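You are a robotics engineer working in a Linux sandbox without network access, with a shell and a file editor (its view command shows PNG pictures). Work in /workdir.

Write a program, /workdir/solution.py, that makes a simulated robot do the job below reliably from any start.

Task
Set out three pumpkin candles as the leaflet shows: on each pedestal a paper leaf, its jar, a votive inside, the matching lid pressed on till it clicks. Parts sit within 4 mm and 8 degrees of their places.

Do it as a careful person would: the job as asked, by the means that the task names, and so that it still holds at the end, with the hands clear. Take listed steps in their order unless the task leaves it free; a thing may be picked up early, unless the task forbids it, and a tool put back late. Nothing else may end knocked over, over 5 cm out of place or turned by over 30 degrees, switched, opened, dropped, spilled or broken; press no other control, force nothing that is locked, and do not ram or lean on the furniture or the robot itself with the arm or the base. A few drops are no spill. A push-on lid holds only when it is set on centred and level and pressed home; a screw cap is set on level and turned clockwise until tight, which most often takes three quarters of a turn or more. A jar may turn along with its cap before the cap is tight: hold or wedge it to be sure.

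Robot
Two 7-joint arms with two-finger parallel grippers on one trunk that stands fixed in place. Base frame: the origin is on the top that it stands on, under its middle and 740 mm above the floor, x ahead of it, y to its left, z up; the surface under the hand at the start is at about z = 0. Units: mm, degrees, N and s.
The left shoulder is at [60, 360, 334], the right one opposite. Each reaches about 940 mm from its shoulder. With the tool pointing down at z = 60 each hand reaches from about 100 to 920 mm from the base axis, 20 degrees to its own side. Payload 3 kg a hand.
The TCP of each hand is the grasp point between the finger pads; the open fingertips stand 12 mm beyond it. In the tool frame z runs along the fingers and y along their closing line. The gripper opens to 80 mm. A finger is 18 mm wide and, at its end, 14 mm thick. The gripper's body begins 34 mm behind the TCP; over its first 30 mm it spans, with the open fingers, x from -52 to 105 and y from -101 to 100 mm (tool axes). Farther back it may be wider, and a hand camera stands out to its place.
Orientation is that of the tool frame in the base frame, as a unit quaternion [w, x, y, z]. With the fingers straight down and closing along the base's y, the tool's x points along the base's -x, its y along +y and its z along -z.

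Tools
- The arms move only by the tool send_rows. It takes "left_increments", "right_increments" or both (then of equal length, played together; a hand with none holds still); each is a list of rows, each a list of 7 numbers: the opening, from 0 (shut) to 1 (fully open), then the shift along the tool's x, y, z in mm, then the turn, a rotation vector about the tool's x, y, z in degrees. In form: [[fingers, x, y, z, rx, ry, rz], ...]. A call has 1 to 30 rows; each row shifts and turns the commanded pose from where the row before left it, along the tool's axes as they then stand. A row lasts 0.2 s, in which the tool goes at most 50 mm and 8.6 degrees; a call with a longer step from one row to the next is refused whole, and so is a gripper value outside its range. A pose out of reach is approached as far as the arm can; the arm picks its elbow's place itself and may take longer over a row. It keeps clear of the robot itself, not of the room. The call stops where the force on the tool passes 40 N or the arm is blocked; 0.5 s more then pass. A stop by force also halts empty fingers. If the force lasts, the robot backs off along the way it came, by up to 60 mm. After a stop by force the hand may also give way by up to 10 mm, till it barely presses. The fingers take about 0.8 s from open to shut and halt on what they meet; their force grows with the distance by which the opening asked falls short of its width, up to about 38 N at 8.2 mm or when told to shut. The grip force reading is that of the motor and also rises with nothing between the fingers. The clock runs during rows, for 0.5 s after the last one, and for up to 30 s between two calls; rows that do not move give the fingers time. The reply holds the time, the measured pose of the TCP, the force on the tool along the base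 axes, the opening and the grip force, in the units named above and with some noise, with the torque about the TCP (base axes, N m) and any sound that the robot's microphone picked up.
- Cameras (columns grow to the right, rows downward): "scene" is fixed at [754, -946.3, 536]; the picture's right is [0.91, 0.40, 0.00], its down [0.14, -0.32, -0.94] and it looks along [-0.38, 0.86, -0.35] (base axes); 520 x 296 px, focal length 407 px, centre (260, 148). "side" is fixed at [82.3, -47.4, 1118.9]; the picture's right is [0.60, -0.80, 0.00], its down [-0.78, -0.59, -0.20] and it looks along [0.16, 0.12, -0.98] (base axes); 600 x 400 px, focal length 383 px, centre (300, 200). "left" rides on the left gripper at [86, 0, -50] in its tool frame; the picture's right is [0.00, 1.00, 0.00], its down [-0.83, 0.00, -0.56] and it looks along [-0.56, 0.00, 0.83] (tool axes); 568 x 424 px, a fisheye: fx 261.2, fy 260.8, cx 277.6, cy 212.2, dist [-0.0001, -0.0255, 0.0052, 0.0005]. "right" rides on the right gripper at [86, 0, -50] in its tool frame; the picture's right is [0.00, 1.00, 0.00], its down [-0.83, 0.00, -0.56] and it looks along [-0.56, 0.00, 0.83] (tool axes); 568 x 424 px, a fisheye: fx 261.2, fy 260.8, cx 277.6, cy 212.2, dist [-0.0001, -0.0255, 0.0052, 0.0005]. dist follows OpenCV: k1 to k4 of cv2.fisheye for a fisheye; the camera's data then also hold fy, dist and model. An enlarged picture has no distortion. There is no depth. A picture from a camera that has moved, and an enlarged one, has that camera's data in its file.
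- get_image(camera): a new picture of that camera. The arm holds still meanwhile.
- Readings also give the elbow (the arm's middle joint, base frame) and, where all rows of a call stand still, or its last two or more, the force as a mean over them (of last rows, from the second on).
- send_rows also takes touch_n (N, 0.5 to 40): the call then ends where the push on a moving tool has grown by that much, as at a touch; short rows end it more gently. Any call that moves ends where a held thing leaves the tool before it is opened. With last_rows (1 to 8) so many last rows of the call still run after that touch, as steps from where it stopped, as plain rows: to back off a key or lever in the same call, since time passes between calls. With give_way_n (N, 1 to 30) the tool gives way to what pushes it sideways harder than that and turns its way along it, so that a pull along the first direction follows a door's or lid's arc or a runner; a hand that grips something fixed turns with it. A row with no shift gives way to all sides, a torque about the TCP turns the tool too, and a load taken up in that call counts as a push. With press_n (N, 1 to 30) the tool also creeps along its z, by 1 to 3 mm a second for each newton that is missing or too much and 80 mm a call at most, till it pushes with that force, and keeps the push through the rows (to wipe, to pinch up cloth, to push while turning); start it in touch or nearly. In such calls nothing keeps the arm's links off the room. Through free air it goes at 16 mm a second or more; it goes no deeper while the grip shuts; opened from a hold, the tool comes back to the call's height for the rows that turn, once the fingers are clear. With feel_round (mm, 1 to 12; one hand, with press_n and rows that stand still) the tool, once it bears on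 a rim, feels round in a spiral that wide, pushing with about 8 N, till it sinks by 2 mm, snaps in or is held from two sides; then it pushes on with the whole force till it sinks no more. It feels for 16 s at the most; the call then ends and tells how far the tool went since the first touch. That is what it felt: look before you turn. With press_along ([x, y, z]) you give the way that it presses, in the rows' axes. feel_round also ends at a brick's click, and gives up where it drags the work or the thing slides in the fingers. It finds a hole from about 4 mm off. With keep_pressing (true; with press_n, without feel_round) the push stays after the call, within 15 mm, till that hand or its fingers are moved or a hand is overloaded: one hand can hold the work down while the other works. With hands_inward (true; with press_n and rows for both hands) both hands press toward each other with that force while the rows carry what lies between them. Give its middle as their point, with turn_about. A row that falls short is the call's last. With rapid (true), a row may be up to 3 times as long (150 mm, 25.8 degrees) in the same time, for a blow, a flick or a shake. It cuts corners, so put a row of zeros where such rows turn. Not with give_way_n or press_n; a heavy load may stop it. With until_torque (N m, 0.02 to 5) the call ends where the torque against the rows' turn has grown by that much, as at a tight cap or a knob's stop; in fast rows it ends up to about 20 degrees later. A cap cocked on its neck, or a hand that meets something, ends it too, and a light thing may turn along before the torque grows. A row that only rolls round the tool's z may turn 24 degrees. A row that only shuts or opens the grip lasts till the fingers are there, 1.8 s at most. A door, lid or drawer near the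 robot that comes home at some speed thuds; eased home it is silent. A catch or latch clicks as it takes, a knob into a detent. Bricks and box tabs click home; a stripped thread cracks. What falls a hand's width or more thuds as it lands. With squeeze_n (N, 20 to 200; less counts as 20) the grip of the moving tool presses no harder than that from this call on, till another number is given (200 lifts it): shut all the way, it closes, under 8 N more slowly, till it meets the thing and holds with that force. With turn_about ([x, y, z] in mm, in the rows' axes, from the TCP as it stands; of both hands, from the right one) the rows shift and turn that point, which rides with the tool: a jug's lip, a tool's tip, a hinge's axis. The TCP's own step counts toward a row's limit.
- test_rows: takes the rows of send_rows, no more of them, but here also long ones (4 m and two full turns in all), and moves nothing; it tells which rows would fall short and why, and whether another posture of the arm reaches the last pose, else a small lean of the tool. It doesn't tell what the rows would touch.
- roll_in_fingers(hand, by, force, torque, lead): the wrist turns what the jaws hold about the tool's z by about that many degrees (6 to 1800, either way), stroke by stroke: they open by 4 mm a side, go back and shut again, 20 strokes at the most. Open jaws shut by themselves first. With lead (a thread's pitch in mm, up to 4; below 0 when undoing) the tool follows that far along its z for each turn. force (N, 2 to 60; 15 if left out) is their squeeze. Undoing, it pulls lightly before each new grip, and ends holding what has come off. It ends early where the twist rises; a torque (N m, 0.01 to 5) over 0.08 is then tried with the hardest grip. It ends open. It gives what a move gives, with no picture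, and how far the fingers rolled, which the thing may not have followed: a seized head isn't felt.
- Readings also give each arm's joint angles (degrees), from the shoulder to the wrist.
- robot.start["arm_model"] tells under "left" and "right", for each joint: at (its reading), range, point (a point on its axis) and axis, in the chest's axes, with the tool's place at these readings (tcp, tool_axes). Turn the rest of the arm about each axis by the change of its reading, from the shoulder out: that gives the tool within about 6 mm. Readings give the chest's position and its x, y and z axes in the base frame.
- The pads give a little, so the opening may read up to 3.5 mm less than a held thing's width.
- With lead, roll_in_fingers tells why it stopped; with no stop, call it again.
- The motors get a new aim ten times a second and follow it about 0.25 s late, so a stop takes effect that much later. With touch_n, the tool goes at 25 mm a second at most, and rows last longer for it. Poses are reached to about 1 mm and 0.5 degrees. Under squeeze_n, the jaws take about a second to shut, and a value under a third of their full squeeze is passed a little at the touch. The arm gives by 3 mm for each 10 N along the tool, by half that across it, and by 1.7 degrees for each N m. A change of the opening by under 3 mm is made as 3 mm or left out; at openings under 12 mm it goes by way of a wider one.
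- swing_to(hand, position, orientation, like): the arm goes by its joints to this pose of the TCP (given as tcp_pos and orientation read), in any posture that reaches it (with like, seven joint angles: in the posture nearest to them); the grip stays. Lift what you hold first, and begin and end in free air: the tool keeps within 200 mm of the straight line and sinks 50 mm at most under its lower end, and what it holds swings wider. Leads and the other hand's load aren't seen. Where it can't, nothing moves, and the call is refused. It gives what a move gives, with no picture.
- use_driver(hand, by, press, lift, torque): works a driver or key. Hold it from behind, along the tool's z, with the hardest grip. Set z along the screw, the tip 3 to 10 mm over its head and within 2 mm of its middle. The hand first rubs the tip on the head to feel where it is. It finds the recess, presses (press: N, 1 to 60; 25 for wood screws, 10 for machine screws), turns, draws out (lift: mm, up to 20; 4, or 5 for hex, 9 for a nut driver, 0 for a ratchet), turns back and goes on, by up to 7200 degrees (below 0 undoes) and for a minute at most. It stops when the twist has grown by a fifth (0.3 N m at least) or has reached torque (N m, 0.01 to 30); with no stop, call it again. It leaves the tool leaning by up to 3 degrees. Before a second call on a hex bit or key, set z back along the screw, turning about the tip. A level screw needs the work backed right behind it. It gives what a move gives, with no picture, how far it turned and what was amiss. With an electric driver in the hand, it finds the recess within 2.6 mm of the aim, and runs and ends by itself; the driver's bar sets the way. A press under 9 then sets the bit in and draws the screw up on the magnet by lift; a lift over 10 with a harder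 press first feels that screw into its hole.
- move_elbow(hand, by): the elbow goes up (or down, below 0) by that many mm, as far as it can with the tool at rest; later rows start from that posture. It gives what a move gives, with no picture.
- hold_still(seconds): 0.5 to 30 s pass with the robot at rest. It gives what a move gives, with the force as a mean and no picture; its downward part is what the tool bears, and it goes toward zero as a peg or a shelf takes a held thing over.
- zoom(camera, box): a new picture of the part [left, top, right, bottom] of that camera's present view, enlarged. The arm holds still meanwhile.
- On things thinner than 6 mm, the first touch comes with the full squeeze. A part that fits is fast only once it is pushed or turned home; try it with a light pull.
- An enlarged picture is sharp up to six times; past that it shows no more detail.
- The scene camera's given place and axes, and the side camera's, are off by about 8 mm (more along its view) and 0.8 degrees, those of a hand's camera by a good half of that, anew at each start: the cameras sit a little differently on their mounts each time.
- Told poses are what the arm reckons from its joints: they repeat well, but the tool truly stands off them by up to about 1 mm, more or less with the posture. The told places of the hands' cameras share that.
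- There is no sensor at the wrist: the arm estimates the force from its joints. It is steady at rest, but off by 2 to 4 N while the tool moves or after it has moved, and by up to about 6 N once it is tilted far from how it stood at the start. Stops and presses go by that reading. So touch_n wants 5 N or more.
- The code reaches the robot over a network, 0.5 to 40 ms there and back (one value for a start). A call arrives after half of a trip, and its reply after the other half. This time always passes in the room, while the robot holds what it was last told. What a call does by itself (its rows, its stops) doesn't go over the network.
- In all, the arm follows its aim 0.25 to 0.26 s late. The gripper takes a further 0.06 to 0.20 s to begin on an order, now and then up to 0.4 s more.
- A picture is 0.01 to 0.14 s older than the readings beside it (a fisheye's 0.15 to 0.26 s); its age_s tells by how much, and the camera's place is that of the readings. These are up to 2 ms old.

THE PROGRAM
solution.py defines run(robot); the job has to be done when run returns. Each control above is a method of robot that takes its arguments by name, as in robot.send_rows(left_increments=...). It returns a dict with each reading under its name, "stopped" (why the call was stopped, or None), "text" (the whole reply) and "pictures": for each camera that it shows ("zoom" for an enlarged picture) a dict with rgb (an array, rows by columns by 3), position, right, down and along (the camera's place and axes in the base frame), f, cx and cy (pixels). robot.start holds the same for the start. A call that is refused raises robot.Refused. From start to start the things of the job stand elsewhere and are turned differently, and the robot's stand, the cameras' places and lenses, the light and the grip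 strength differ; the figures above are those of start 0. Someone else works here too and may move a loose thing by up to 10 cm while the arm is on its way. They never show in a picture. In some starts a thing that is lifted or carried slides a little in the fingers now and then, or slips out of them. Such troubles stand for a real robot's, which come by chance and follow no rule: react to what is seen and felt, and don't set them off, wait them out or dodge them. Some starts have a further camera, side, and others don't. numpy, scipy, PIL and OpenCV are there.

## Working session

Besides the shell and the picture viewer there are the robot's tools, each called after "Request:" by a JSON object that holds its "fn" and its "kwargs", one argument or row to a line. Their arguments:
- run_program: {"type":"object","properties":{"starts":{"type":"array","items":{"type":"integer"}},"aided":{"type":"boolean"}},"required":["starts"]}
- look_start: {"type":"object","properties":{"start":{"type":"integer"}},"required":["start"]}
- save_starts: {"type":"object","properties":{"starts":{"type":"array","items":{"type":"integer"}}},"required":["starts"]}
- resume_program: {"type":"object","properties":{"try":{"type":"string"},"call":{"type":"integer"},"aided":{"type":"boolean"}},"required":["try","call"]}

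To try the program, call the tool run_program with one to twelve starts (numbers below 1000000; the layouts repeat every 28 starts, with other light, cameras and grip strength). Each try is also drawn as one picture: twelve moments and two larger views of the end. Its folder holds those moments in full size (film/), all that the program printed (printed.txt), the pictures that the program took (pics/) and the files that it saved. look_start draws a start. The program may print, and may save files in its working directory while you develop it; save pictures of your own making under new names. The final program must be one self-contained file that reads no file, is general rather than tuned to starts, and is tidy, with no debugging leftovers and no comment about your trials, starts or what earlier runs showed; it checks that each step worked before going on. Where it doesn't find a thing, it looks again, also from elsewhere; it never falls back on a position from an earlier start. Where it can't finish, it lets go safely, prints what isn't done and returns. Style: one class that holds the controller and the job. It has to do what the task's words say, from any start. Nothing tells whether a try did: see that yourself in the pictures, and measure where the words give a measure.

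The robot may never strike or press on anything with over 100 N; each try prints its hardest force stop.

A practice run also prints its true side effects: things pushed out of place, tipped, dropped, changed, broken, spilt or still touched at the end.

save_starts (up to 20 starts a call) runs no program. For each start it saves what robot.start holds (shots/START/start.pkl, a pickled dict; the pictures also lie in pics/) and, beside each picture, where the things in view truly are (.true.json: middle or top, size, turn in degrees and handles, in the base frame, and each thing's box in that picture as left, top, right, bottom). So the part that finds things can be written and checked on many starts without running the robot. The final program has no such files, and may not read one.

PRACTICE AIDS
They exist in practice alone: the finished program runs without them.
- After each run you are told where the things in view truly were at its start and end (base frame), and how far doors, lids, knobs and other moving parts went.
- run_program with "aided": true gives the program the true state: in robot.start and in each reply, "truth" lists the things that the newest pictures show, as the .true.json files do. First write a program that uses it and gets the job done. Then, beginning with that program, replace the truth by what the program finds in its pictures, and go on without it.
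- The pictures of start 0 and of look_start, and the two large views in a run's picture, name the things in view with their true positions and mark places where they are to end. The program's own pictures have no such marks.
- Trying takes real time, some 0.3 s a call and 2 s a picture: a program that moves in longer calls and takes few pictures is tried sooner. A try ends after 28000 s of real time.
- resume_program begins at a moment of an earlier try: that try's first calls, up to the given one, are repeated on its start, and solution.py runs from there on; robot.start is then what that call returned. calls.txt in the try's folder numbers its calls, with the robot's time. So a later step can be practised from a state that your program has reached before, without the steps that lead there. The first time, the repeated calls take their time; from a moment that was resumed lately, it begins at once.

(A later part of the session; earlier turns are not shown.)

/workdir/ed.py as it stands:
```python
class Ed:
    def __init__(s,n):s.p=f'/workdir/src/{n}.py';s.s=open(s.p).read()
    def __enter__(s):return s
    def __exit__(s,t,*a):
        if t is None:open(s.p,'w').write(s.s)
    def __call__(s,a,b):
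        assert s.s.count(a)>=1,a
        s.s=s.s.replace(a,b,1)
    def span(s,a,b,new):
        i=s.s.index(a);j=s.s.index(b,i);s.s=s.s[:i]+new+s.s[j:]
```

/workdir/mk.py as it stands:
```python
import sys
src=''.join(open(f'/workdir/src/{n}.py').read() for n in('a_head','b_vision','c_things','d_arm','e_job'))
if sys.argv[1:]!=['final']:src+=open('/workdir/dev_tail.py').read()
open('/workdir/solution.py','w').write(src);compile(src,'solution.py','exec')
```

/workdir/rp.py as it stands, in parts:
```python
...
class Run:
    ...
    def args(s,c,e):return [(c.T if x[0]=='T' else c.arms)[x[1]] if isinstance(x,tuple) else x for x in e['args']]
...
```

Request:
{"fn": "run_program", "kwargs": {
  "starts": [2047,2048,2049,2050,2051,2052,2053,2054,2055,2056,2057,2058]
}}

```text
start 2047: the program ran to its end; ended at 522 s after 412 calls; force stops 0; side effects: none; picture: runs/051_start2047/film.png
truly, at the start (base frame, mm): grey candle riser middle [389.0, 186.0, 38.0], turned 81.0 degrees; red maple paper leaf middle [649.0, 501.0, 27.0], turned 16.0 degrees; white pumpkin jar middle [280.0, -68.0, 24.0], turned -98.0 degrees; votive candle middle [146.0, -63.0, 19.0], turned 23.0 degrees; orange oak paper leaf middle [292.0, 487.0, 28.0], turned -111.0 degrees; blue pumpkin jar middle [134.0, 16.0, 24.0], turned 176.0 degrees; votive candle middle [249.0, 246.0, 19.0], turned 144.0 degrees; green birch paper leaf middle [467.0, 472.0, 30.0], turned -93.0 degrees; orange pumpkin jar middle [135.0, 220.0, 24.0], turned -59.0 degrees; votive candle middle [297.0, -167.0, 19.0], turned -78.0 degrees; white jar lid middle [410.0, -76.0, 25.0], turned -83.0 degrees; blue jar lid middle [512.0, -173.0, 25.0], turned 173.0 degrees; orange jar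 lid middle [345.0, -293.0, 25.0], turned 165.0 degrees; candle leaflet middle [671.0, 104.0, 133.0], turned -93.0 degrees; leaf rest middle [471.0, 477.0, 8.0], turned -95.0 degrees
truly, at the end (base frame, mm): grey candle riser middle [389.0, 186.0, 38.0], turned 81.0 degrees; red maple paper leaf middle [371.0, 51.0, 54.0], turned -24.0 degrees; white pumpkin jar middle [368.0, 53.0, 65.0], turned -23.0 degrees; votive candle middle [368.0, 53.0, 66.0], turned 68.0 degrees; orange oak paper leaf middle [390.0, 185.0, 89.0], turned 1.0 degrees; blue pumpkin jar middle [390.0, 187.0, 100.0], turned 154.0 degrees; votive candle middle [390.0, 186.0, 101.0], turned 126.0 degrees; green birch paper leaf middle [416.0, 320.0, 70.0], turned 10.0 degrees; orange pumpkin jar middle [411.0, 320.0, 81.0], turned -63.0 degrees; votive candle middle [411.0, 320.0, 82.0], turned -2.0 degrees; white jar lid middle [368.0, 53.0, 107.0], turned 81.0 degrees; blue jar lid middle [390.0, 187.0, 142.0], turned 82.0 degrees; orange jar lid middle [411.0, 320.0, 123.0], turned 81.0 degrees
blue jar: it slipped out of the fingers
All three candles are set out.

start 2048: the program ran to its end; ended at 637 s after 490 calls; force stops 0; side effects: none; picture: runs/051_start2048/film.png
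truly, at the start (base frame, mm): grey candle riser middle [335.0, 156.0, 38.0], turned -88.0 degrees; red maple paper leaf middle [521.0, 489.0, 23.0], turned -81.0 degrees; white pumpkin jar middle [194.0, 316.0, 29.0], turned -70.0 degrees; votive candle middle [332.0, -124.0, 19.0], turned -72.0 degrees; orange oak paper leaf middle [113.0, 518.0, 24.0], turned -63.0 degrees; blue pumpkin jar middle [172.0, 196.0, 24.0], turned -48.0 degrees; votive candle middle [144.0, -40.0, 19.0], turned 28.0 degrees; green birch paper leaf middle [350.0, 482.0, 26.0], turned -105.0 degrees; orange pumpkin jar middle [202.0, 88.0, 24.0], turned 112.0 degrees; votive candle middle [241.0, -271.0, 19.0], turned 112.0 degrees; white jar lid middle [409.0, -205.0, 25.0], turned -34.0 degrees; blue jar lid middle [454.0, 37.0, 25.0], turned -39.0 degrees; orange jar lid middle [586.0, -223.0, 25.0], turned 161.0 degrees; candle leaflet middle [641.0, 156.0, 133.0], turned -101.0 degrees
truly, at the end (base frame, mm): grey candle riser middle [335.0, 156.0, 38.0], turned -88.0 degrees; red maple paper leaf middle [326.0, 292.0, 54.0], turned 168.0 degrees; white pumpkin jar middle [330.0, 292.0, 65.0], turned -51.0 degrees; votive candle middle [336.0, 156.0, 101.0], turned -33.0 degrees; orange oak paper leaf middle [335.0, 155.0, 89.0], turned -168.0 degrees; blue pumpkin jar middle [336.0, 155.0, 100.0], turned -15.0 degrees; votive candle middle [342.0, 22.0, 82.0], turned 69.0 degrees; green birch paper leaf middle [336.0, 20.0, 70.0], turned -158.0 degrees; orange pumpkin jar middle [342.0, 22.0, 81.0], turned 165.0 degrees; votive candle middle [329.0, 292.0, 66.0], turned 80.0 degrees; white jar lid middle [330.0, 292.0, 107.0], turned -87.0 degrees; blue jar lid middle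 [336.0, 155.0, 142.0], turned -87.0 degrees; orange jar lid middle [341.0, 22.0, 123.0], turned -87.0 degrees
white jar: it slipped out of the fingers
green leaf: the fingers did not close on it
green leaf: the green leaf is not where it was
green leaf: it slipped out of the fingers
All three candles are set out.

start 2049: the program ran to its end; ended at 501 s after 392 calls; force stops 0; side effects: none; picture: runs/051_start2049/film.png
truly, at the start (base frame, mm): grey candle riser middle [434.0, 125.0, 38.0], turned -82.0 degrees; red maple paper leaf middle [476.0, 525.0, 25.0], turned 99.0 degrees; white pumpkin jar middle [237.0, 307.0, 24.0], turned -51.0 degrees; votive candle middle [409.0, -135.0, 19.0], turned 2.0 degrees; orange oak paper leaf middle [144.0, 562.0, 30.0], turned -83.0 degrees; blue pumpkin jar middle [263.0, 181.0, 24.0], turned -118.0 degrees; votive candle middle [291.0, 23.0, 19.0], turned 153.0 degrees; green birch paper leaf middle [298.0, 496.0, 30.0], turned -91.0 degrees; orange pumpkin jar middle [166.0, 174.0, 24.0], turned -24.0 degrees; votive candle middle [373.0, -215.0, 19.0], turned -145.0 degrees; white jar lid middle [285.0, -186.0, 25.0], turned -36.0 degrees; blue jar lid middle [102.0, -20.0, 25.0], turned -32.0 degrees; orange jar lid middle [587.0, -169.0, 25.0], turned -153.0 degrees; candle leaflet middle [675.0, 201.0, 133.0], turned -87.0 degrees
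truly, at the end (base frame, mm): grey candle riser middle [434.0, 125.0, 38.0], turned -82.0 degrees; red maple paper leaf middle [411.0, 258.0, 54.0], turned 174.0 degrees; white pumpkin jar middle [415.0, 259.0, 65.0], turned -81.0 degrees; votive candle middle [455.0, -9.0, 82.0], turned 0.0 degrees; orange oak paper leaf middle [433.0, 126.0, 89.0], turned -162.0 degrees; blue pumpkin jar middle [434.0, 126.0, 100.0], turned 171.0 degrees; votive candle middle [414.0, 259.0, 66.0], turned 121.0 degrees; green birch paper leaf middle [449.0, -11.0, 70.0], turned -151.0 degrees; orange pumpkin jar middle [454.0, -7.0, 81.0], turned -118.0 degrees; votive candle middle [435.0, 126.0, 101.0], turned -30.0 degrees; white jar lid middle [415.0, 259.0, 107.0], turned -81.0 degrees; blue jar lid middle [434.0, 126.0, 142.0], turned -82.0 degrees; orange jar lid middle [454.0, -7.0, 123.0], turned -81.0 degrees
All three candles are set out.

start 2050: the program ran to its end; ended at 556 s after 435 calls; force stops 0; side effects: none; picture: runs/051_start2050/film.png
truly, at the start (base frame, mm): grey candle riser middle [326.0, -119.0, 38.0], turned -86.0 degrees; red maple paper leaf middle [521.0, 223.0, 24.0], turned 14.0 degrees; white pumpkin jar middle [464.0, 12.0, 24.0], turned -105.0 degrees; votive candle middle [195.0, -292.0, 19.0], turned 72.0 degrees; orange oak paper leaf middle [126.0, 128.0, 22.0], turned 106.0 degrees; blue pumpkin jar middle [179.0, -191.0, 24.0], turned -32.0 degrees; votive candle middle [466.0, -313.0, 19.0], turned -45.0 degrees; green birch paper leaf middle [335.0, 267.0, 22.0], turned -9.0 degrees; orange pumpkin jar middle [189.0, -64.0, 24.0], turned 10.0 degrees; votive candle middle [461.0, -230.0, 19.0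], turned 128.0 degrees; white jar lid middle [460.0, -133.0, 25.0], turned 116.0 degrees; blue jar lid middle [362.0, -396.0, 25.0], turned -144.0 degrees; orange jar lid middle [258.0, -385.0, 25.0], turned 128.0 degrees; candle leaflet middle [647.0, -125.0, 133.0], turned -89.0 degrees; leaf rest middle [322.0, 195.0, 8.0], turned -85.0 degrees
truly, at the end (base frame, mm): grey candle riser middle [326.0, -119.0, 38.0], turned -86.0 degrees; red maple paper leaf middle [314.0, 16.0, 54.0], turned 169.0 degrees; white pumpkin jar middle [316.0, 15.0, 65.0], turned -84.0 degrees; votive candle middle [316.0, 14.0, 66.0], turned -172.0 degrees; orange oak paper leaf middle [325.0, -119.0, 89.0], turned -166.0 degrees; blue pumpkin jar middle [327.0, -118.0, 100.0], turned -50.0 degrees; votive candle middle [334.0, -252.0, 82.0], turned 3.0 degrees; green birch paper leaf middle [331.0, -255.0, 70.0], turned -156.0 degrees; orange pumpkin jar middle [336.0, -253.0, 81.0], turned -9.0 degrees; votive candle middle [327.0, -118.0, 101.0], turned 148.0 degrees; white jar lid middle [316.0, 15.0, 107.0], turned -84.0 degrees; blue jar lid middle [327.0, -118.0, 142.0], turned -88.0 degrees; orange jar lid middle [336.0, -253.0, 123.0], turned -85.0 degrees
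white jar: the white jar is not where it was
orange jar: it slipped out of the fingers
All three candles are set out.

start 2051: the program ran to its end; ended at 508 s after 395 calls; force stops 0; side effects: none; picture: runs/051_start2051/film.png
truly, at the start (base frame, mm): grey candle riser middle [348.0, -133.0, 38.0], turned -92.0 degrees; red maple paper leaf middle [479.0, 331.0, 22.0], turned 105.0 degrees; white pumpkin jar middle [490.0, -62.0, 24.0], turned -88.0 degrees; votive candle middle [213.0, -292.0, 19.0], turned -137.0 degrees; orange oak paper leaf middle [158.0, 140.0, 14.0], turned -125.0 degrees; blue pumpkin jar middle [89.0, -136.0, 24.0], turned 103.0 degrees; votive candle middle [268.0, -513.0, 19.0], turned 27.0 degrees; green birch paper leaf middle [320.0, 190.0, 26.0], turned 5.0 degrees; orange pumpkin jar middle [191.0, -17.0, 24.0], turned -7.0 degrees; votive candle middle [491.0, -317.0, 19.0], turned 135.0 degrees; white jar lid middle [455.0, -182.0, 25.0], turned -3.0 degrees; blue jar lid middle [215.0, -388.0, 25.0], turned 52.0 degrees; orange jar lid middle [376.0, -413.0, 25.0], turned -20.0 degrees; candle leaflet middle [673.0, -166.0, 133.0], turned -94.0 degrees; leaf rest middle [382.0, 238.0, 8.0], turned -83.0 degrees
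truly, at the end (base frame, mm): grey candle riser middle [348.0, -133.0, 38.0], turned -92.0 degrees; red maple paper leaf middle [350.0, 3.0, 54.0], turned 163.0 degrees; white pumpkin jar middle [354.0, 2.0, 65.0], turned -55.0 degrees; votive candle middle [354.0, 3.0, 66.0], turned -90.0 degrees; orange oak paper leaf middle [348.0, -134.0, 89.0], turned -172.0 degrees; blue pumpkin jar middle [348.0, -134.0, 100.0], turned -163.0 degrees; votive candle middle [344.0, -268.0, 82.0], turned 98.0 degrees; green birch paper leaf middle [338.0, -269.0, 70.0], turned -162.0 degrees; orange pumpkin jar middle [344.0, -268.0, 81.0], turned -55.0 degrees; votive candle middle [348.0, -134.0, 101.0], turned 170.0 degrees; white jar lid middle [354.0, 2.0, 107.0], turned -91.0 degrees; blue jar lid middle [348.0, -134.0, 142.0], turned -94.0 degrees; orange jar lid middle [344.0, -268.0, 123.0], turned -93.0 degrees
All three candles are set out.

start 2052: the program ran to its end; ended at 543 s after 418 calls; force stops 0; side effects: none; picture: runs/051_start2052/film.png
truly, at the start (base frame, mm): grey candle riser middle [320.0, 94.0, 38.0], turned -90.0 degrees; red maple paper leaf middle [513.0, 569.0, 22.0], turned -37.0 degrees; white pumpkin jar middle [494.0, 199.0, 24.0], turned -46.0 degrees; votive candle middle [325.0, -147.0, 19.0], turned -139.0 degrees; orange oak paper leaf middle [224.0, 443.0, 28.0], turned -57.0 degrees; blue pumpkin jar middle [193.0, 34.0, 24.0], turned 93.0 degrees; votive candle middle [121.0, -181.0, 19.0], turned -122.0 degrees; green birch paper leaf middle [361.0, 482.0, 30.0], turned -83.0 degrees; orange pumpkin jar middle [158.0, 168.0, 24.0], turned -135.0 degrees; votive candle middle [389.0, -202.0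, 19.0], turned 97.0 degrees; white jar lid middle [595.0, -140.0, 25.0], turned -26.0 degrees; blue jar lid middle [533.0, -272.0, 25.0], turned -126.0 degrees; orange jar lid middle [227.0, -136.0, 25.0], turned 88.0 degrees; candle leaflet middle [667.0, 159.0, 133.0], turned -91.0 degrees
truly, at the end (base frame, mm): grey candle riser middle [320.0, 94.0, 38.0], turned -90.0 degrees; red maple paper leaf middle [314.0, 230.0, 54.0], turned 165.0 degrees; white pumpkin jar middle [317.0, 229.0, 65.0], turned -53.0 degrees; votive candle middle [319.0, 94.0, 101.0], turned -64.0 degrees; orange oak paper leaf middle [318.0, 95.0, 89.0], turned -170.0 degrees; blue pumpkin jar middle [319.0, 95.0, 100.0], turned 92.0 degrees; votive candle middle [317.0, 229.0, 66.0], turned 83.0 degrees; green birch paper leaf middle [316.0, -42.0, 70.0], turned -160.0 degrees; orange pumpkin jar middle [321.0, -41.0, 81.0], turned -160.0 degrees; votive candle middle [320.0, -40.0, 82.0], turned 92.0 degrees; white jar lid middle [317.0, 229.0, 107.0], turned -91.0 degrees; blue jar lid middle [319.0, 95.0, 142.0], turned -88.0 degrees; orange jar lid middle [320.0, -41.0, 123.0], turned -89.0 degrees
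votive for the blue jar: the fingers did not close on it
votive for the blue jar: the votive for the blue jar is not where it was
All three candles are set out.

start 2053: the program ran to its end; ended at 582 s after 451 calls; force stops 0; side effects: none; picture: runs/051_start2053/film.png
truly, at the start (base frame, mm): grey candle riser middle [297.0, 199.0, 38.0], turned -94.0 degrees; red maple paper leaf middle [536.0, 613.0, 23.0], turned 111.0 degrees; white pumpkin jar middle [267.0, 446.0, 24.0], turned 37.0 degrees; votive candle middle [452.0, -228.0, 19.0], turned 103.0 degrees; orange oak paper leaf middle [157.0, 690.0, 24.0], turned 94.0 degrees; blue pumpkin jar middle [272.0, -188.0, 24.0], turned -171.0 degrees; votive candle middle [419.0, 56.0, 19.0], turned -47.0 degrees; green birch paper leaf middle [318.0, 693.0, 14.0], turned -65.0 degrees; orange pumpkin jar middle [44.0, 196.0, 24.0], turned -41.0 degrees; votive candle middle [409.0, 198.0, 19.0], turned 16.0 degrees; white jar lid middle [37.0, 100.0, 25.0], turned -129.0 degrees; blue jar lid middle [396.0, -99.0, 25.0], turned -164.0 degrees; orange jar lid middle [291.0, -68.0, 25.0], turned 149.0 degrees; candle leaflet middle [597.0, 218.0, 133.0], turned -96.0 degrees
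truly, at the end (base frame, mm): grey candle riser middle [297.0, 199.0, 38.0], turned -94.0 degrees; red maple paper leaf middle [303.0, 335.0, 54.0], turned 161.0 degrees; white pumpkin jar middle [306.0, 335.0, 65.0], turned -22.0 degrees; votive candle middle [288.0, 65.0, 82.0], turned 150.0 degrees; orange oak paper leaf middle [297.0, 200.0, 89.0], turned -174.0 degrees; blue pumpkin jar middle [297.0, 201.0, 100.0], turned -58.0 degrees; votive candle middle [298.0, 201.0, 101.0], turned 59.0 degrees; green birch paper leaf middle [282.0, 64.0, 70.0], turned -164.0 degrees; orange pumpkin jar middle [288.0, 66.0, 81.0], turned 90.0 degrees; votive candle middle [306.0, 335.0, 66.0], turned -29.0 degrees; white jar lid middle [306.0, 335.0, 107.0], turned -94.0 degrees; blue jar lid middle [297.0, 201.0, 142.0], turned -93.0 degrees; orange jar lid middle [288.0, 66.0, 123.0], turned -93.0 degrees
blue jar: it sits 1.1 mm and 5 degrees off
blue lid: the fingers did not close on it
blue lid: the blue lid is not where it was
All three candles are set out.

start 2054: the program ran to its end; ended at 649 s after 501 calls; force stops 0; side effects: none; picture: runs/051_start2054/film.png
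truly, at the start (base frame, mm): grey candle riser middle [323.0, -106.0, 38.0], turned -89.0 degrees; red maple paper leaf middle [383.0, 204.0, 30.0], turned -82.0 degrees; white pumpkin jar middle [192.0, -345.0, 24.0], turned -109.0 degrees; votive candle middle [172.0, -168.0, 19.0], turned -25.0 degrees; orange oak paper leaf middle [57.0, 200.0, 25.0], turned -120.0 degrees; blue pumpkin jar middle [145.0, -69.0, 24.0], turned -135.0 degrees; votive candle middle [530.0, -390.0, 19.0], turned 130.0 degrees; green birch paper leaf middle [250.0, 193.0, 30.0], turned -84.0 degrees; orange pumpkin jar middle [101.0, 21.0, 24.0], turned -179.0 degrees; votive candle middle [450.0, -551.0, 19.0], turned 19.0 degrees; white jar lid middle [131.0, -480.0, 25.0], turned -164.0 degrees; blue jar lid middle [333.0, -557.0, 25.0], turned -106.0 degrees; orange jar lid middle [350.0, -423.0, 25.0], turned 55.0 degrees; candle leaflet middle [679.0, -110.0, 133.0], turned -91.0 degrees; leaf rest middle [253.0, 198.0, 8.0], turned -86.0 degrees
truly, at the end (base frame, mm): grey candle riser middle [323.0, -106.0, 38.0], turned -89.0 degrees; red maple paper leaf middle [318.0, 29.0, 54.0], turned 166.0 degrees; white pumpkin jar middle [322.0, 28.0, 65.0], turned -53.0 degrees; votive candle middle [322.0, 29.0, 66.0], turned -10.0 degrees; orange oak paper leaf middle [324.0, -107.0, 89.0], turned -169.0 degrees; blue pumpkin jar middle [324.0, -106.0, 100.0], turned -89.0 degrees; votive candle middle [328.0, -241.0, 82.0], turned 171.0 degrees; green birch paper leaf middle [321.0, -243.0, 70.0], turned -160.0 degrees; orange pumpkin jar middle [327.0, -242.0, 81.0], turned 128.0 degrees; votive candle middle [324.0, -107.0, 101.0], turned 98.0 degrees; white jar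 lid middle [322.0, 28.0, 107.0], turned -91.0 degrees; blue jar lid middle [324.0, -106.0, 142.0], turned -88.0 degrees; orange jar lid middle [327.0, -242.0, 123.0], turned -89.0 degrees
votive for the blue jar: the fingers did not close on it
votive for the blue jar: the votive for the blue jar is not where it was
white lid: it slipped out of the fingers
All three candles are set out.

start 2055: the program ran to its end; ended at 541 s after 420 calls; force stops 0; side effects: none; picture: runs/051_start2055/film.png
truly, at the start (base frame, mm): grey candle riser middle [345.0, 80.0, 38.0], turned -90.0 degrees; red maple paper leaf middle [481.0, 98.0, 14.0], turned 7.0 degrees; white pumpkin jar middle [274.0, -210.0, 24.0], turned -79.0 degrees; votive candle middle [237.0, 179.0, 19.0], turned -62.0 degrees; orange oak paper leaf middle [309.0, 472.0, 23.0], turned -144.0 degrees; blue pumpkin jar middle [486.0, -70.0, 24.0], turned -99.0 degrees; votive candle middle [119.0, 86.0, 19.0], turned 129.0 degrees; green birch paper leaf middle [461.0, 358.0, 28.0], turned 82.0 degrees; orange pumpkin jar middle [508.0, 235.0, 24.0], turned 169.0 degrees; votive candle middle [217.0, 24.0, 19.0], turned -105.0 degrees; white jar lid middle [534.0, -279.0, 25.0], turned 25.0 degrees; blue jar lid middle [475.0, -166.0, 25.0], turned 13.0 degrees; orange jar lid middle [368.0, -263.0, 25.0], turned -46.0 degrees; leaf rest middle [460.0, 394.0, 8.0], turned -97.0 degrees; candle leaflet middle [672.0, 66.0, 133.0], turned -92.0 degrees
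truly, at the end (base frame, mm): grey candle riser middle [345.0, 80.0, 38.0], turned -90.0 degrees; red maple paper leaf middle [341.0, 216.0, 54.0], turned 165.0 degrees; white pumpkin jar middle [345.0, 216.0, 65.0], turned -53.0 degrees; votive candle middle [345.0, 215.0, 66.0], turned 32.0 degrees; orange oak paper leaf middle [345.0, 80.0, 89.0], turned -170.0 degrees; blue pumpkin jar middle [344.0, 80.0, 100.0], turned -89.0 degrees; votive candle middle [345.0, -56.0, 82.0], turned 34.0 degrees; green birch paper leaf middle [340.0, -56.0, 70.0], turned -160.0 degrees; orange pumpkin jar middle [345.0, -55.0, 81.0], turned 91.0 degrees; votive candle middle [345.0, 79.0, 101.0], turned -147.0 degrees; white jar lid middle [345.0, 216.0, 107.0], turned -89.0 degrees; blue jar lid middle [344.0, 80.0, 142.0], turned -89.0 degrees; orange jar lid middle [345.0, -55.0, 123.0], turned -90.0 degrees
red leaf: it sits 2.7 mm and 0 degrees off
votive for the orange jar: it slipped out of the fingers
All three candles are set out.

start 2056: the program ran to its end; ended at 565 s after 436 calls; force stops 0; side effects: none; picture: runs/051_start2056/film.png
truly, at the start (base frame, mm): grey candle riser middle [366.0, 189.0, 38.0], turned -91.0 degrees; red maple paper leaf middle [575.0, 451.0, 32.0], turned 79.0 degrees; white pumpkin jar middle [158.0, 268.0, 24.0], turned 113.0 degrees; votive candle middle [223.0, -278.0, 19.0], turned -153.0 degrees; orange oak paper leaf middle [238.0, 585.0, 23.0], turned -88.0 degrees; blue pumpkin jar middle [193.0, 437.0, 24.0], turned -27.0 degrees; votive candle middle [192.0, 16.0, 19.0], turned -92.0 degrees; green birch paper leaf middle [418.0, 501.0, 30.0], turned -100.0 degrees; orange pumpkin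 jar middle [485.0, 194.0, 24.0], turned 41.0 degrees; votive candle middle [485.0, 59.0, 19.0], turned 51.0 degrees; white jar lid middle [302.0, -127.0, 25.0], turned 116.0 degrees; blue jar lid middle [448.0, -222.0, 25.0], turned 17.0 degrees; orange jar lid middle [469.0, -60.0, 25.0], turned -44.0 degrees; candle leaflet middle [649.0, 108.0, 133.0], turned -88.0 degrees; leaf rest middle [423.0, 505.0, 8.0], turned -102.0 degrees
truly, at the end (base frame, mm): grey candle riser middle [366.0, 189.0, 38.0], turned -91.0 degrees; red maple paper leaf middle [366.0, 325.0, 54.0], turned 164.0 degrees; white pumpkin jar middle [369.0, 323.0, 65.0], turned 127.0 degrees; votive candle middle [365.0, 189.0, 101.0], turned -157.0 degrees; orange oak paper leaf middle [366.0, 189.0, 89.0], turned -172.0 degrees; blue pumpkin jar middle [366.0, 190.0, 100.0], turned -91.0 degrees; votive candle middle [369.0, 323.0, 66.0], turned -9.0 degrees; green birch paper leaf middle [358.0, 53.0, 70.0], turned -162.0 degrees; orange pumpkin jar middle [364.0, 54.0, 81.0], turned -19.0 degrees; votive candle middle [363.0, 55.0, 82.0], turned -39.0 degrees; white jar lid middle [369.0, 323.0, 107.0], turned -91.0 degrees; blue jar lid middle [366.0, 190.0, 142.0], turned -91.0 degrees; orange jar lid middle [364.0, 54.0, 123.0], turned -91.0 degrees
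votive for the white jar: the fingers did not close on it
votive for the white jar: the votive for the white jar is not where it was
All three candles are set out.

start 2057: the program ran to its end; ended at 545 s after 424 calls; force stops 0; side effects: none; picture: runs/051_start2057/film.png
truly, at the start (base frame, mm): grey candle riser middle [331.0, 225.0, 38.0], turned -91.0 degrees; red maple paper leaf middle [602.0, 564.0, 24.0], turned -86.0 degrees; white pumpkin jar middle [112.0, -22.0, 24.0], turned -95.0 degrees; votive candle middle [485.0, 208.0, 19.0], turned 62.0 degrees; orange oak paper leaf middle [243.0, 653.0, 30.0], turned -67.0 degrees; blue pumpkin jar middle [173.0, 211.0, 24.0], turned 4.0 degrees; votive candle middle [431.0, -46.0, 19.0], turned 27.0 degrees; green birch paper leaf middle [471.0, 383.0, 14.0], turned 95.0 degrees; orange pumpkin jar middle [290.0, 476.0, 24.0], turned 2.0 degrees; votive candle middle [470.0, 33.0, 19.0], turned -33.0 degrees; white jar lid middle [468.0, -137.0, 25.0], turned -85.0 degrees; blue jar lid middle [296.0, -30.0, 25.0], turned 107.0 degrees; orange jar lid middle [301.0, -203.0, 25.0], turned 106.0 degrees; candle leaflet middle [683.0, 235.0, 133.0], turned -89.0 degrees; leaf rest middle [396.0, 596.0, 8.0], turned -104.0 degrees
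truly, at the end (base frame, mm): grey candle riser middle [331.0, 225.0, 38.0], turned -91.0 degrees; red maple paper leaf middle [330.0, 361.0, 54.0], turned 164.0 degrees; white pumpkin jar middle [332.0, 361.0, 65.0], turned -53.0 degrees; votive candle middle [331.0, 361.0, 66.0], turned 96.0 degrees; orange oak paper leaf middle [331.0, 225.0, 89.0], turned -171.0 degrees; blue pumpkin jar middle [330.0, 226.0, 100.0], turned 157.0 degrees; votive candle middle [330.0, 226.0, 101.0], turned 52.0 degrees; green birch paper leaf middle [324.0, 88.0, 70.0], turned -161.0 degrees; orange pumpkin jar middle [328.0, 90.0, 81.0], turned -54.0 degrees; votive candle middle [328.0, 91.0, 82.0], turned -40.0 degrees; white jar lid middle [332.0, 361.0, 107.0], turned -90.0 degrees; blue jar lid middle [330.0, 226.0, 142.0], turned -91.0 degrees; orange jar lid middle [328.0, 90.0, 123.0], turned -90.0 degrees
votive for the white jar: the fingers did not close on it
votive for the white jar: the votive for the white jar is not where it was
white lid: it slipped out of the fingers
All three candles are set out.

start 2058: the program ran to its end; ended at 528 s after 412 calls; force stops 0; side effects: none; picture: runs/051_start2058/film.png
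truly, at the start (base frame, mm): grey candle riser middle [347.0, 95.0, 38.0], turned -91.0 degrees; red maple paper leaf middle [583.0, 434.0, 27.0], turned -135.0 degrees; white pumpkin jar middle [135.0, 11.0, 24.0], turned 164.0 degrees; votive candle middle [400.0, -216.0, 19.0], turned 36.0 degrees; orange oak paper leaf middle [195.0, 260.0, 14.0], turned -119.0 degrees; blue pumpkin jar middle [472.0, 0.0, 24.0], turned -134.0 degrees; votive candle middle [177.0, -202.0, 19.0], turned 56.0 degrees; green birch paper leaf middle [415.0, 426.0, 30.0], turned -102.0 degrees; orange pumpkin jar middle [233.0, -78.0, 24.0], turned -60.0 degrees; votive candle middle [236.0, 114.0, 19.0], turned 104.0 degrees; white jar lid middle [77.0, -97.0, 25.0], turned 178.0 degrees; blue jar lid middle [390.0, -333.0, 25.0], turned -97.0 degrees; orange jar lid middle [389.0, -142.0, 25.0], turned 104.0 degrees; candle leaflet middle [667.0, 54.0, 133.0], turned -94.0 degrees
truly, at the end (base frame, mm): grey candle riser middle [347.0, 95.0, 38.0], turned -91.0 degrees; red maple paper leaf middle [345.0, 231.0, 54.0], turned 164.0 degrees; white pumpkin jar middle [350.0, 230.0, 65.0], turned 90.0 degrees; votive candle middle [351.0, 229.0, 66.0], turned 82.0 degrees; orange oak paper leaf middle [346.0, 96.0, 89.0], turned -171.0 degrees; blue pumpkin jar middle [348.0, 95.0, 100.0], turned -125.0 degrees; votive candle middle [345.0, -38.0, 82.0], turned -23.0 degrees; green birch paper leaf middle [341.0, -41.0, 70.0], turned -161.0 degrees; orange pumpkin jar middle [345.0, -39.0, 81.0], turned -161.0 degrees; votive candle middle [348.0, 94.0, 101.0], turned 165.0 degrees; white jar lid middle [350.0, 230.0, 107.0], turned -92.0 degrees; blue jar lid middle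 [348.0, 95.0, 142.0], turned -90.0 degrees; orange jar lid middle [345.0, -39.0, 123.0], turned -90.0 degrees
white jar: the fingers did not close on it
white jar: the white jar is not where it was
All three candles are set out.
```

```bash
cd /workdir && python mk.py final && cp solution.py sol_052.py && wc -l solution.py && awk 'length>120' solution.py; grep -nE "open\(|pickle|import |truth|aided|TODO|debug|start [0-9]|trial" solution.py; python -m pyflakes solution.py 2>&1 | head; python - <<'EOF'
import ast,re,collections
s=open('solution.py').read();t=ast.parse(s)
names=[n.name for n in ast.walk(t) if isinstance(n,(ast.FunctionDef,ast.ClassDef))]
for n in t.body:
    if isinstance(n,ast.Assign):
        names+=[x.id for tt in n.targets for x in ast.walk(tt) if isinstance(x,ast.Name)]
print('used once:',[n for n in set(names) if len(re.findall(r'\b'+n+r'\b',s))<2])
for f in ast.walk(t):
    if isinstance(f,ast.FunctionDef):
        st={x.id for x in ast.walk(f) if isinstance(x,ast.Name) and isinstance(x.ctx,ast.Store)}|{a.arg for a in f.args.args}
        ld={x.id for x in ast.walk(f) if isinstance(x,ast.Name) and isinstance(x.ctx,ast.Load)}
        u=st-ld-{'_','self'}
        if u:print(f.name,u)
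print([n.name for n in t.body if isinstance(n,ast.ClassDef)])
EOF
grep -n "print(" solution.py; grep -n "#" solution.py | grep -v "^[0-9]*:# *-\|#   " | cut -c1-170
```

```text
1849 solution.py
5:from contextlib import contextmanager
6:from itertools import product
7:from types import SimpleNamespace as Record
9:import cv2
10:import numpy as np
11:from numpy.linalg import inv
12:from scipy.ndimage import gaussian_filter1d
13:from scipy.sparse.csgraph import dijkstra
14:from scipy.spatial.distance import cdist
15:from scipy.spatial.transform import Rotation
python3.13: No module named pyflakes
used once: ['__init__']
['CandleSetter']
1689:                print(f'{self.describe(part)}: {setback}')
1730:                    print(f'{self.describe(other)}: it sits {off:.1f} mm and {turned:.0f} degrees off')
1803:            print(f'{name}: {setback}')
1845:        print('Not done: ' + ', '.join(undone) if undone else 'All three candles are set out.')
158:# Colours as (log red/green, log green/blue), less those of the table top.
163:CONTRAST = np.array([2.5, 2.0, 1.0], np.float32)    # what two chromas and brightness count at an edge
164:CHANCE = 0.35                                       # the share of a wrong outline that meets some edge
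165:STANDING, LOOSE = (10, 10, 0.3, 0.3, 0.3, 20), (20, 20, 6, 10, 10, 20)    # how far a fit may take a thing
166:FLOORS = (0, 16)                                    # the heights of the table and of the leaf rest
167:TOP = lattice(range(-60, 840, 4), range(-900, 1000, 4), [0]).reshape(225, -1, 3)    # a grid on the table
473:    upside_down = [pose for pose in ranked[4:] if tilt(pose) > 140]    # these have few edges, and rank low
477:    if kind is LID:    # how it has rolled does not matter
498:#
499:# A kind of thing has, in its own frame (z up, the origin under its middle):
512:DOWN = spin(Y, 180)    # the tool with its fingers down and closing along y
514:BY_THE_FOOT = [(90, 3), (100, 3), (-90, 3), (-95, 3), (-100, 3), (-105, 3), (-120, 6), (-135, 6)]    # of what lies
537:FINGERTIPS = np.vstack([hold(x, 1, 0, 0, LEANS[:4]).grips for x in (0, 20, 40)])    # on a leaf's blade
634:# The leaflet's plan, by pedestal: its place along the riser and its height, the leaf with its
635:# colour, its turn and how far its middle lies beyond the pedestal's, and the jar's colour.
660:LOWEST = np.array([-157, -92, -157, 14, -157, -26, -202])    # joint angles that are used
667:# Balls (x, y, z, radius) that cover the right arm, by the joint whose frame carries them.
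668:# The left arm is its mirror image.
676:SHYNESS = np.repeat([10, 5, 2], [21, 4, 13])    # how much more each ball of the hand shuns the arms' bases
678:# What does not move: the table, the post of the robot's head, and each arm's base below its shoulder.
684:SKIRT = 95    # how near to a base's axis a leaf can lie
909:    SETBACKS = (RuntimeError, ValueError, IndexError, cv2.error)    # the others come of unusable pictures
910:    TRIES = 20                                       # for each part
911:    LIMITS = ((2.1, 4.5), (2.7, 6.0), (3.5, 7.5))    # mm and degrees by which a part may be seen to miss its
912:                                                     # place: at first, and as correcting it does not help
927:        self.wall = 540.0                       # until it is seen, it is taken to be close by the left arm
928:        self.raised = []                        # places near which the table may not be bare
929:        self.unseen = np.ones(TOP.shape[:2])    # how likely a missing part is to lie at each place
930:        self.doubted = []                       # parts that are to be looked for at their places
939:    # ---- readings and moves
1053:    # ---- the room
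1124:    # ---- looking
1338:    # ---- planning
1464:    # ---- handling
1555:        short[1, 3] = 0    # the closing fingers have centred the part
1749:    # ---- the job
1776:            aside = True    # on a jar it may sit askew; on the table it settles level
```

View /workdir/runs/051_start2048/film.png

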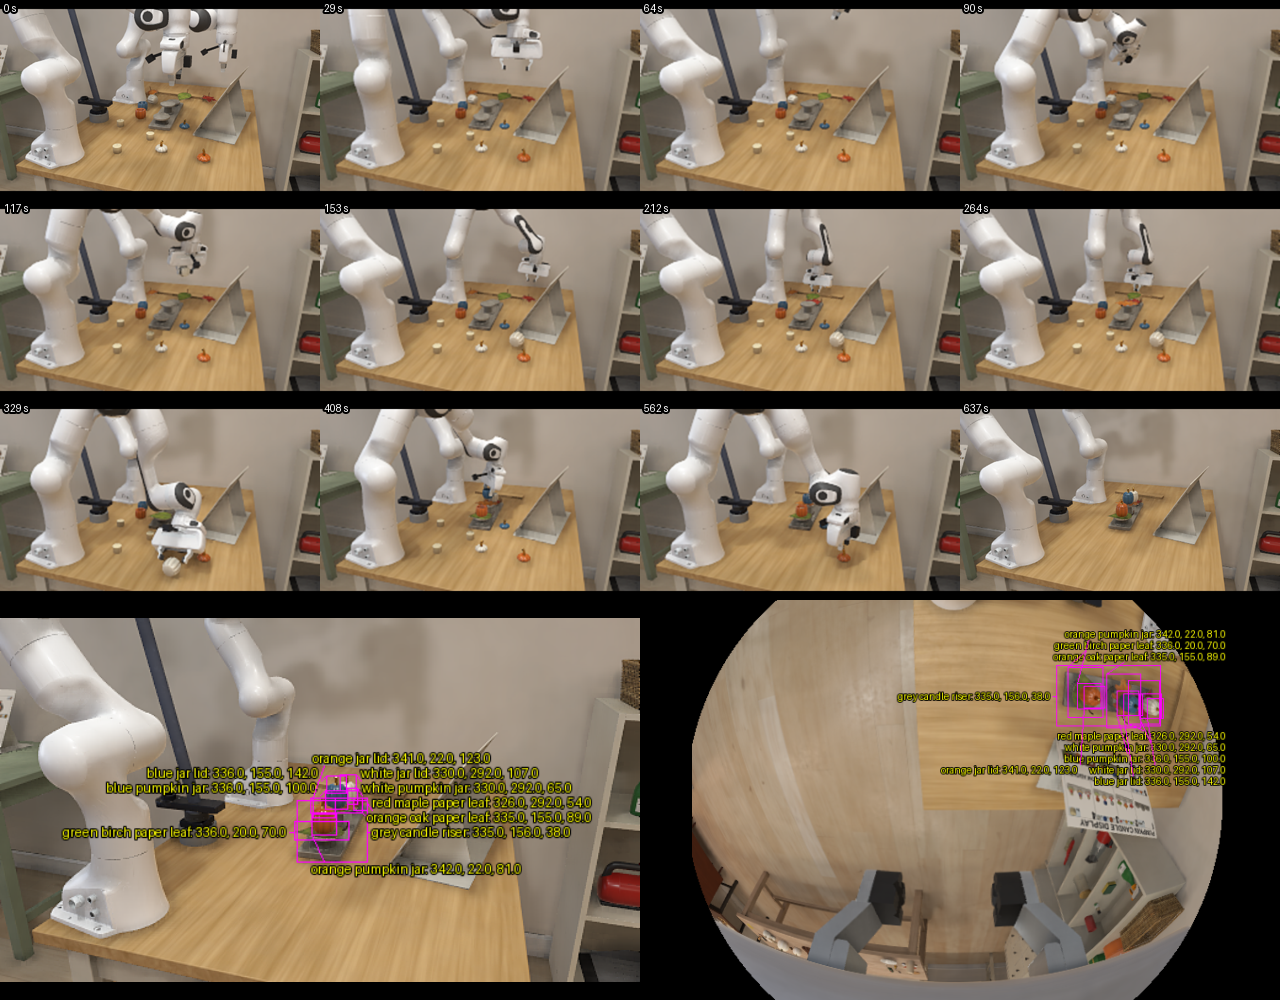

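```bash
cd /workdir && cat > /tmp/x.py <<'EOF'
from ed import Ed
with Ed('e_job') as r:
    r("# the others come of unusable pictures","# the last three come of unusable pictures")
EOF
python /tmp/x.py && python mk.py final && cp solution.py sol_052.py && awk 'length>120' solution.py; md5sum solution.py; tail -5 solution.py
```

```text
bc16a6fe4c1d9f8c443653114f3793df  solution.py
        print('Not done: ' + ', '.join(undone) if undone else 'All three candles are set out.')


def run(robot):
    CandleSetter(robot).run()
```

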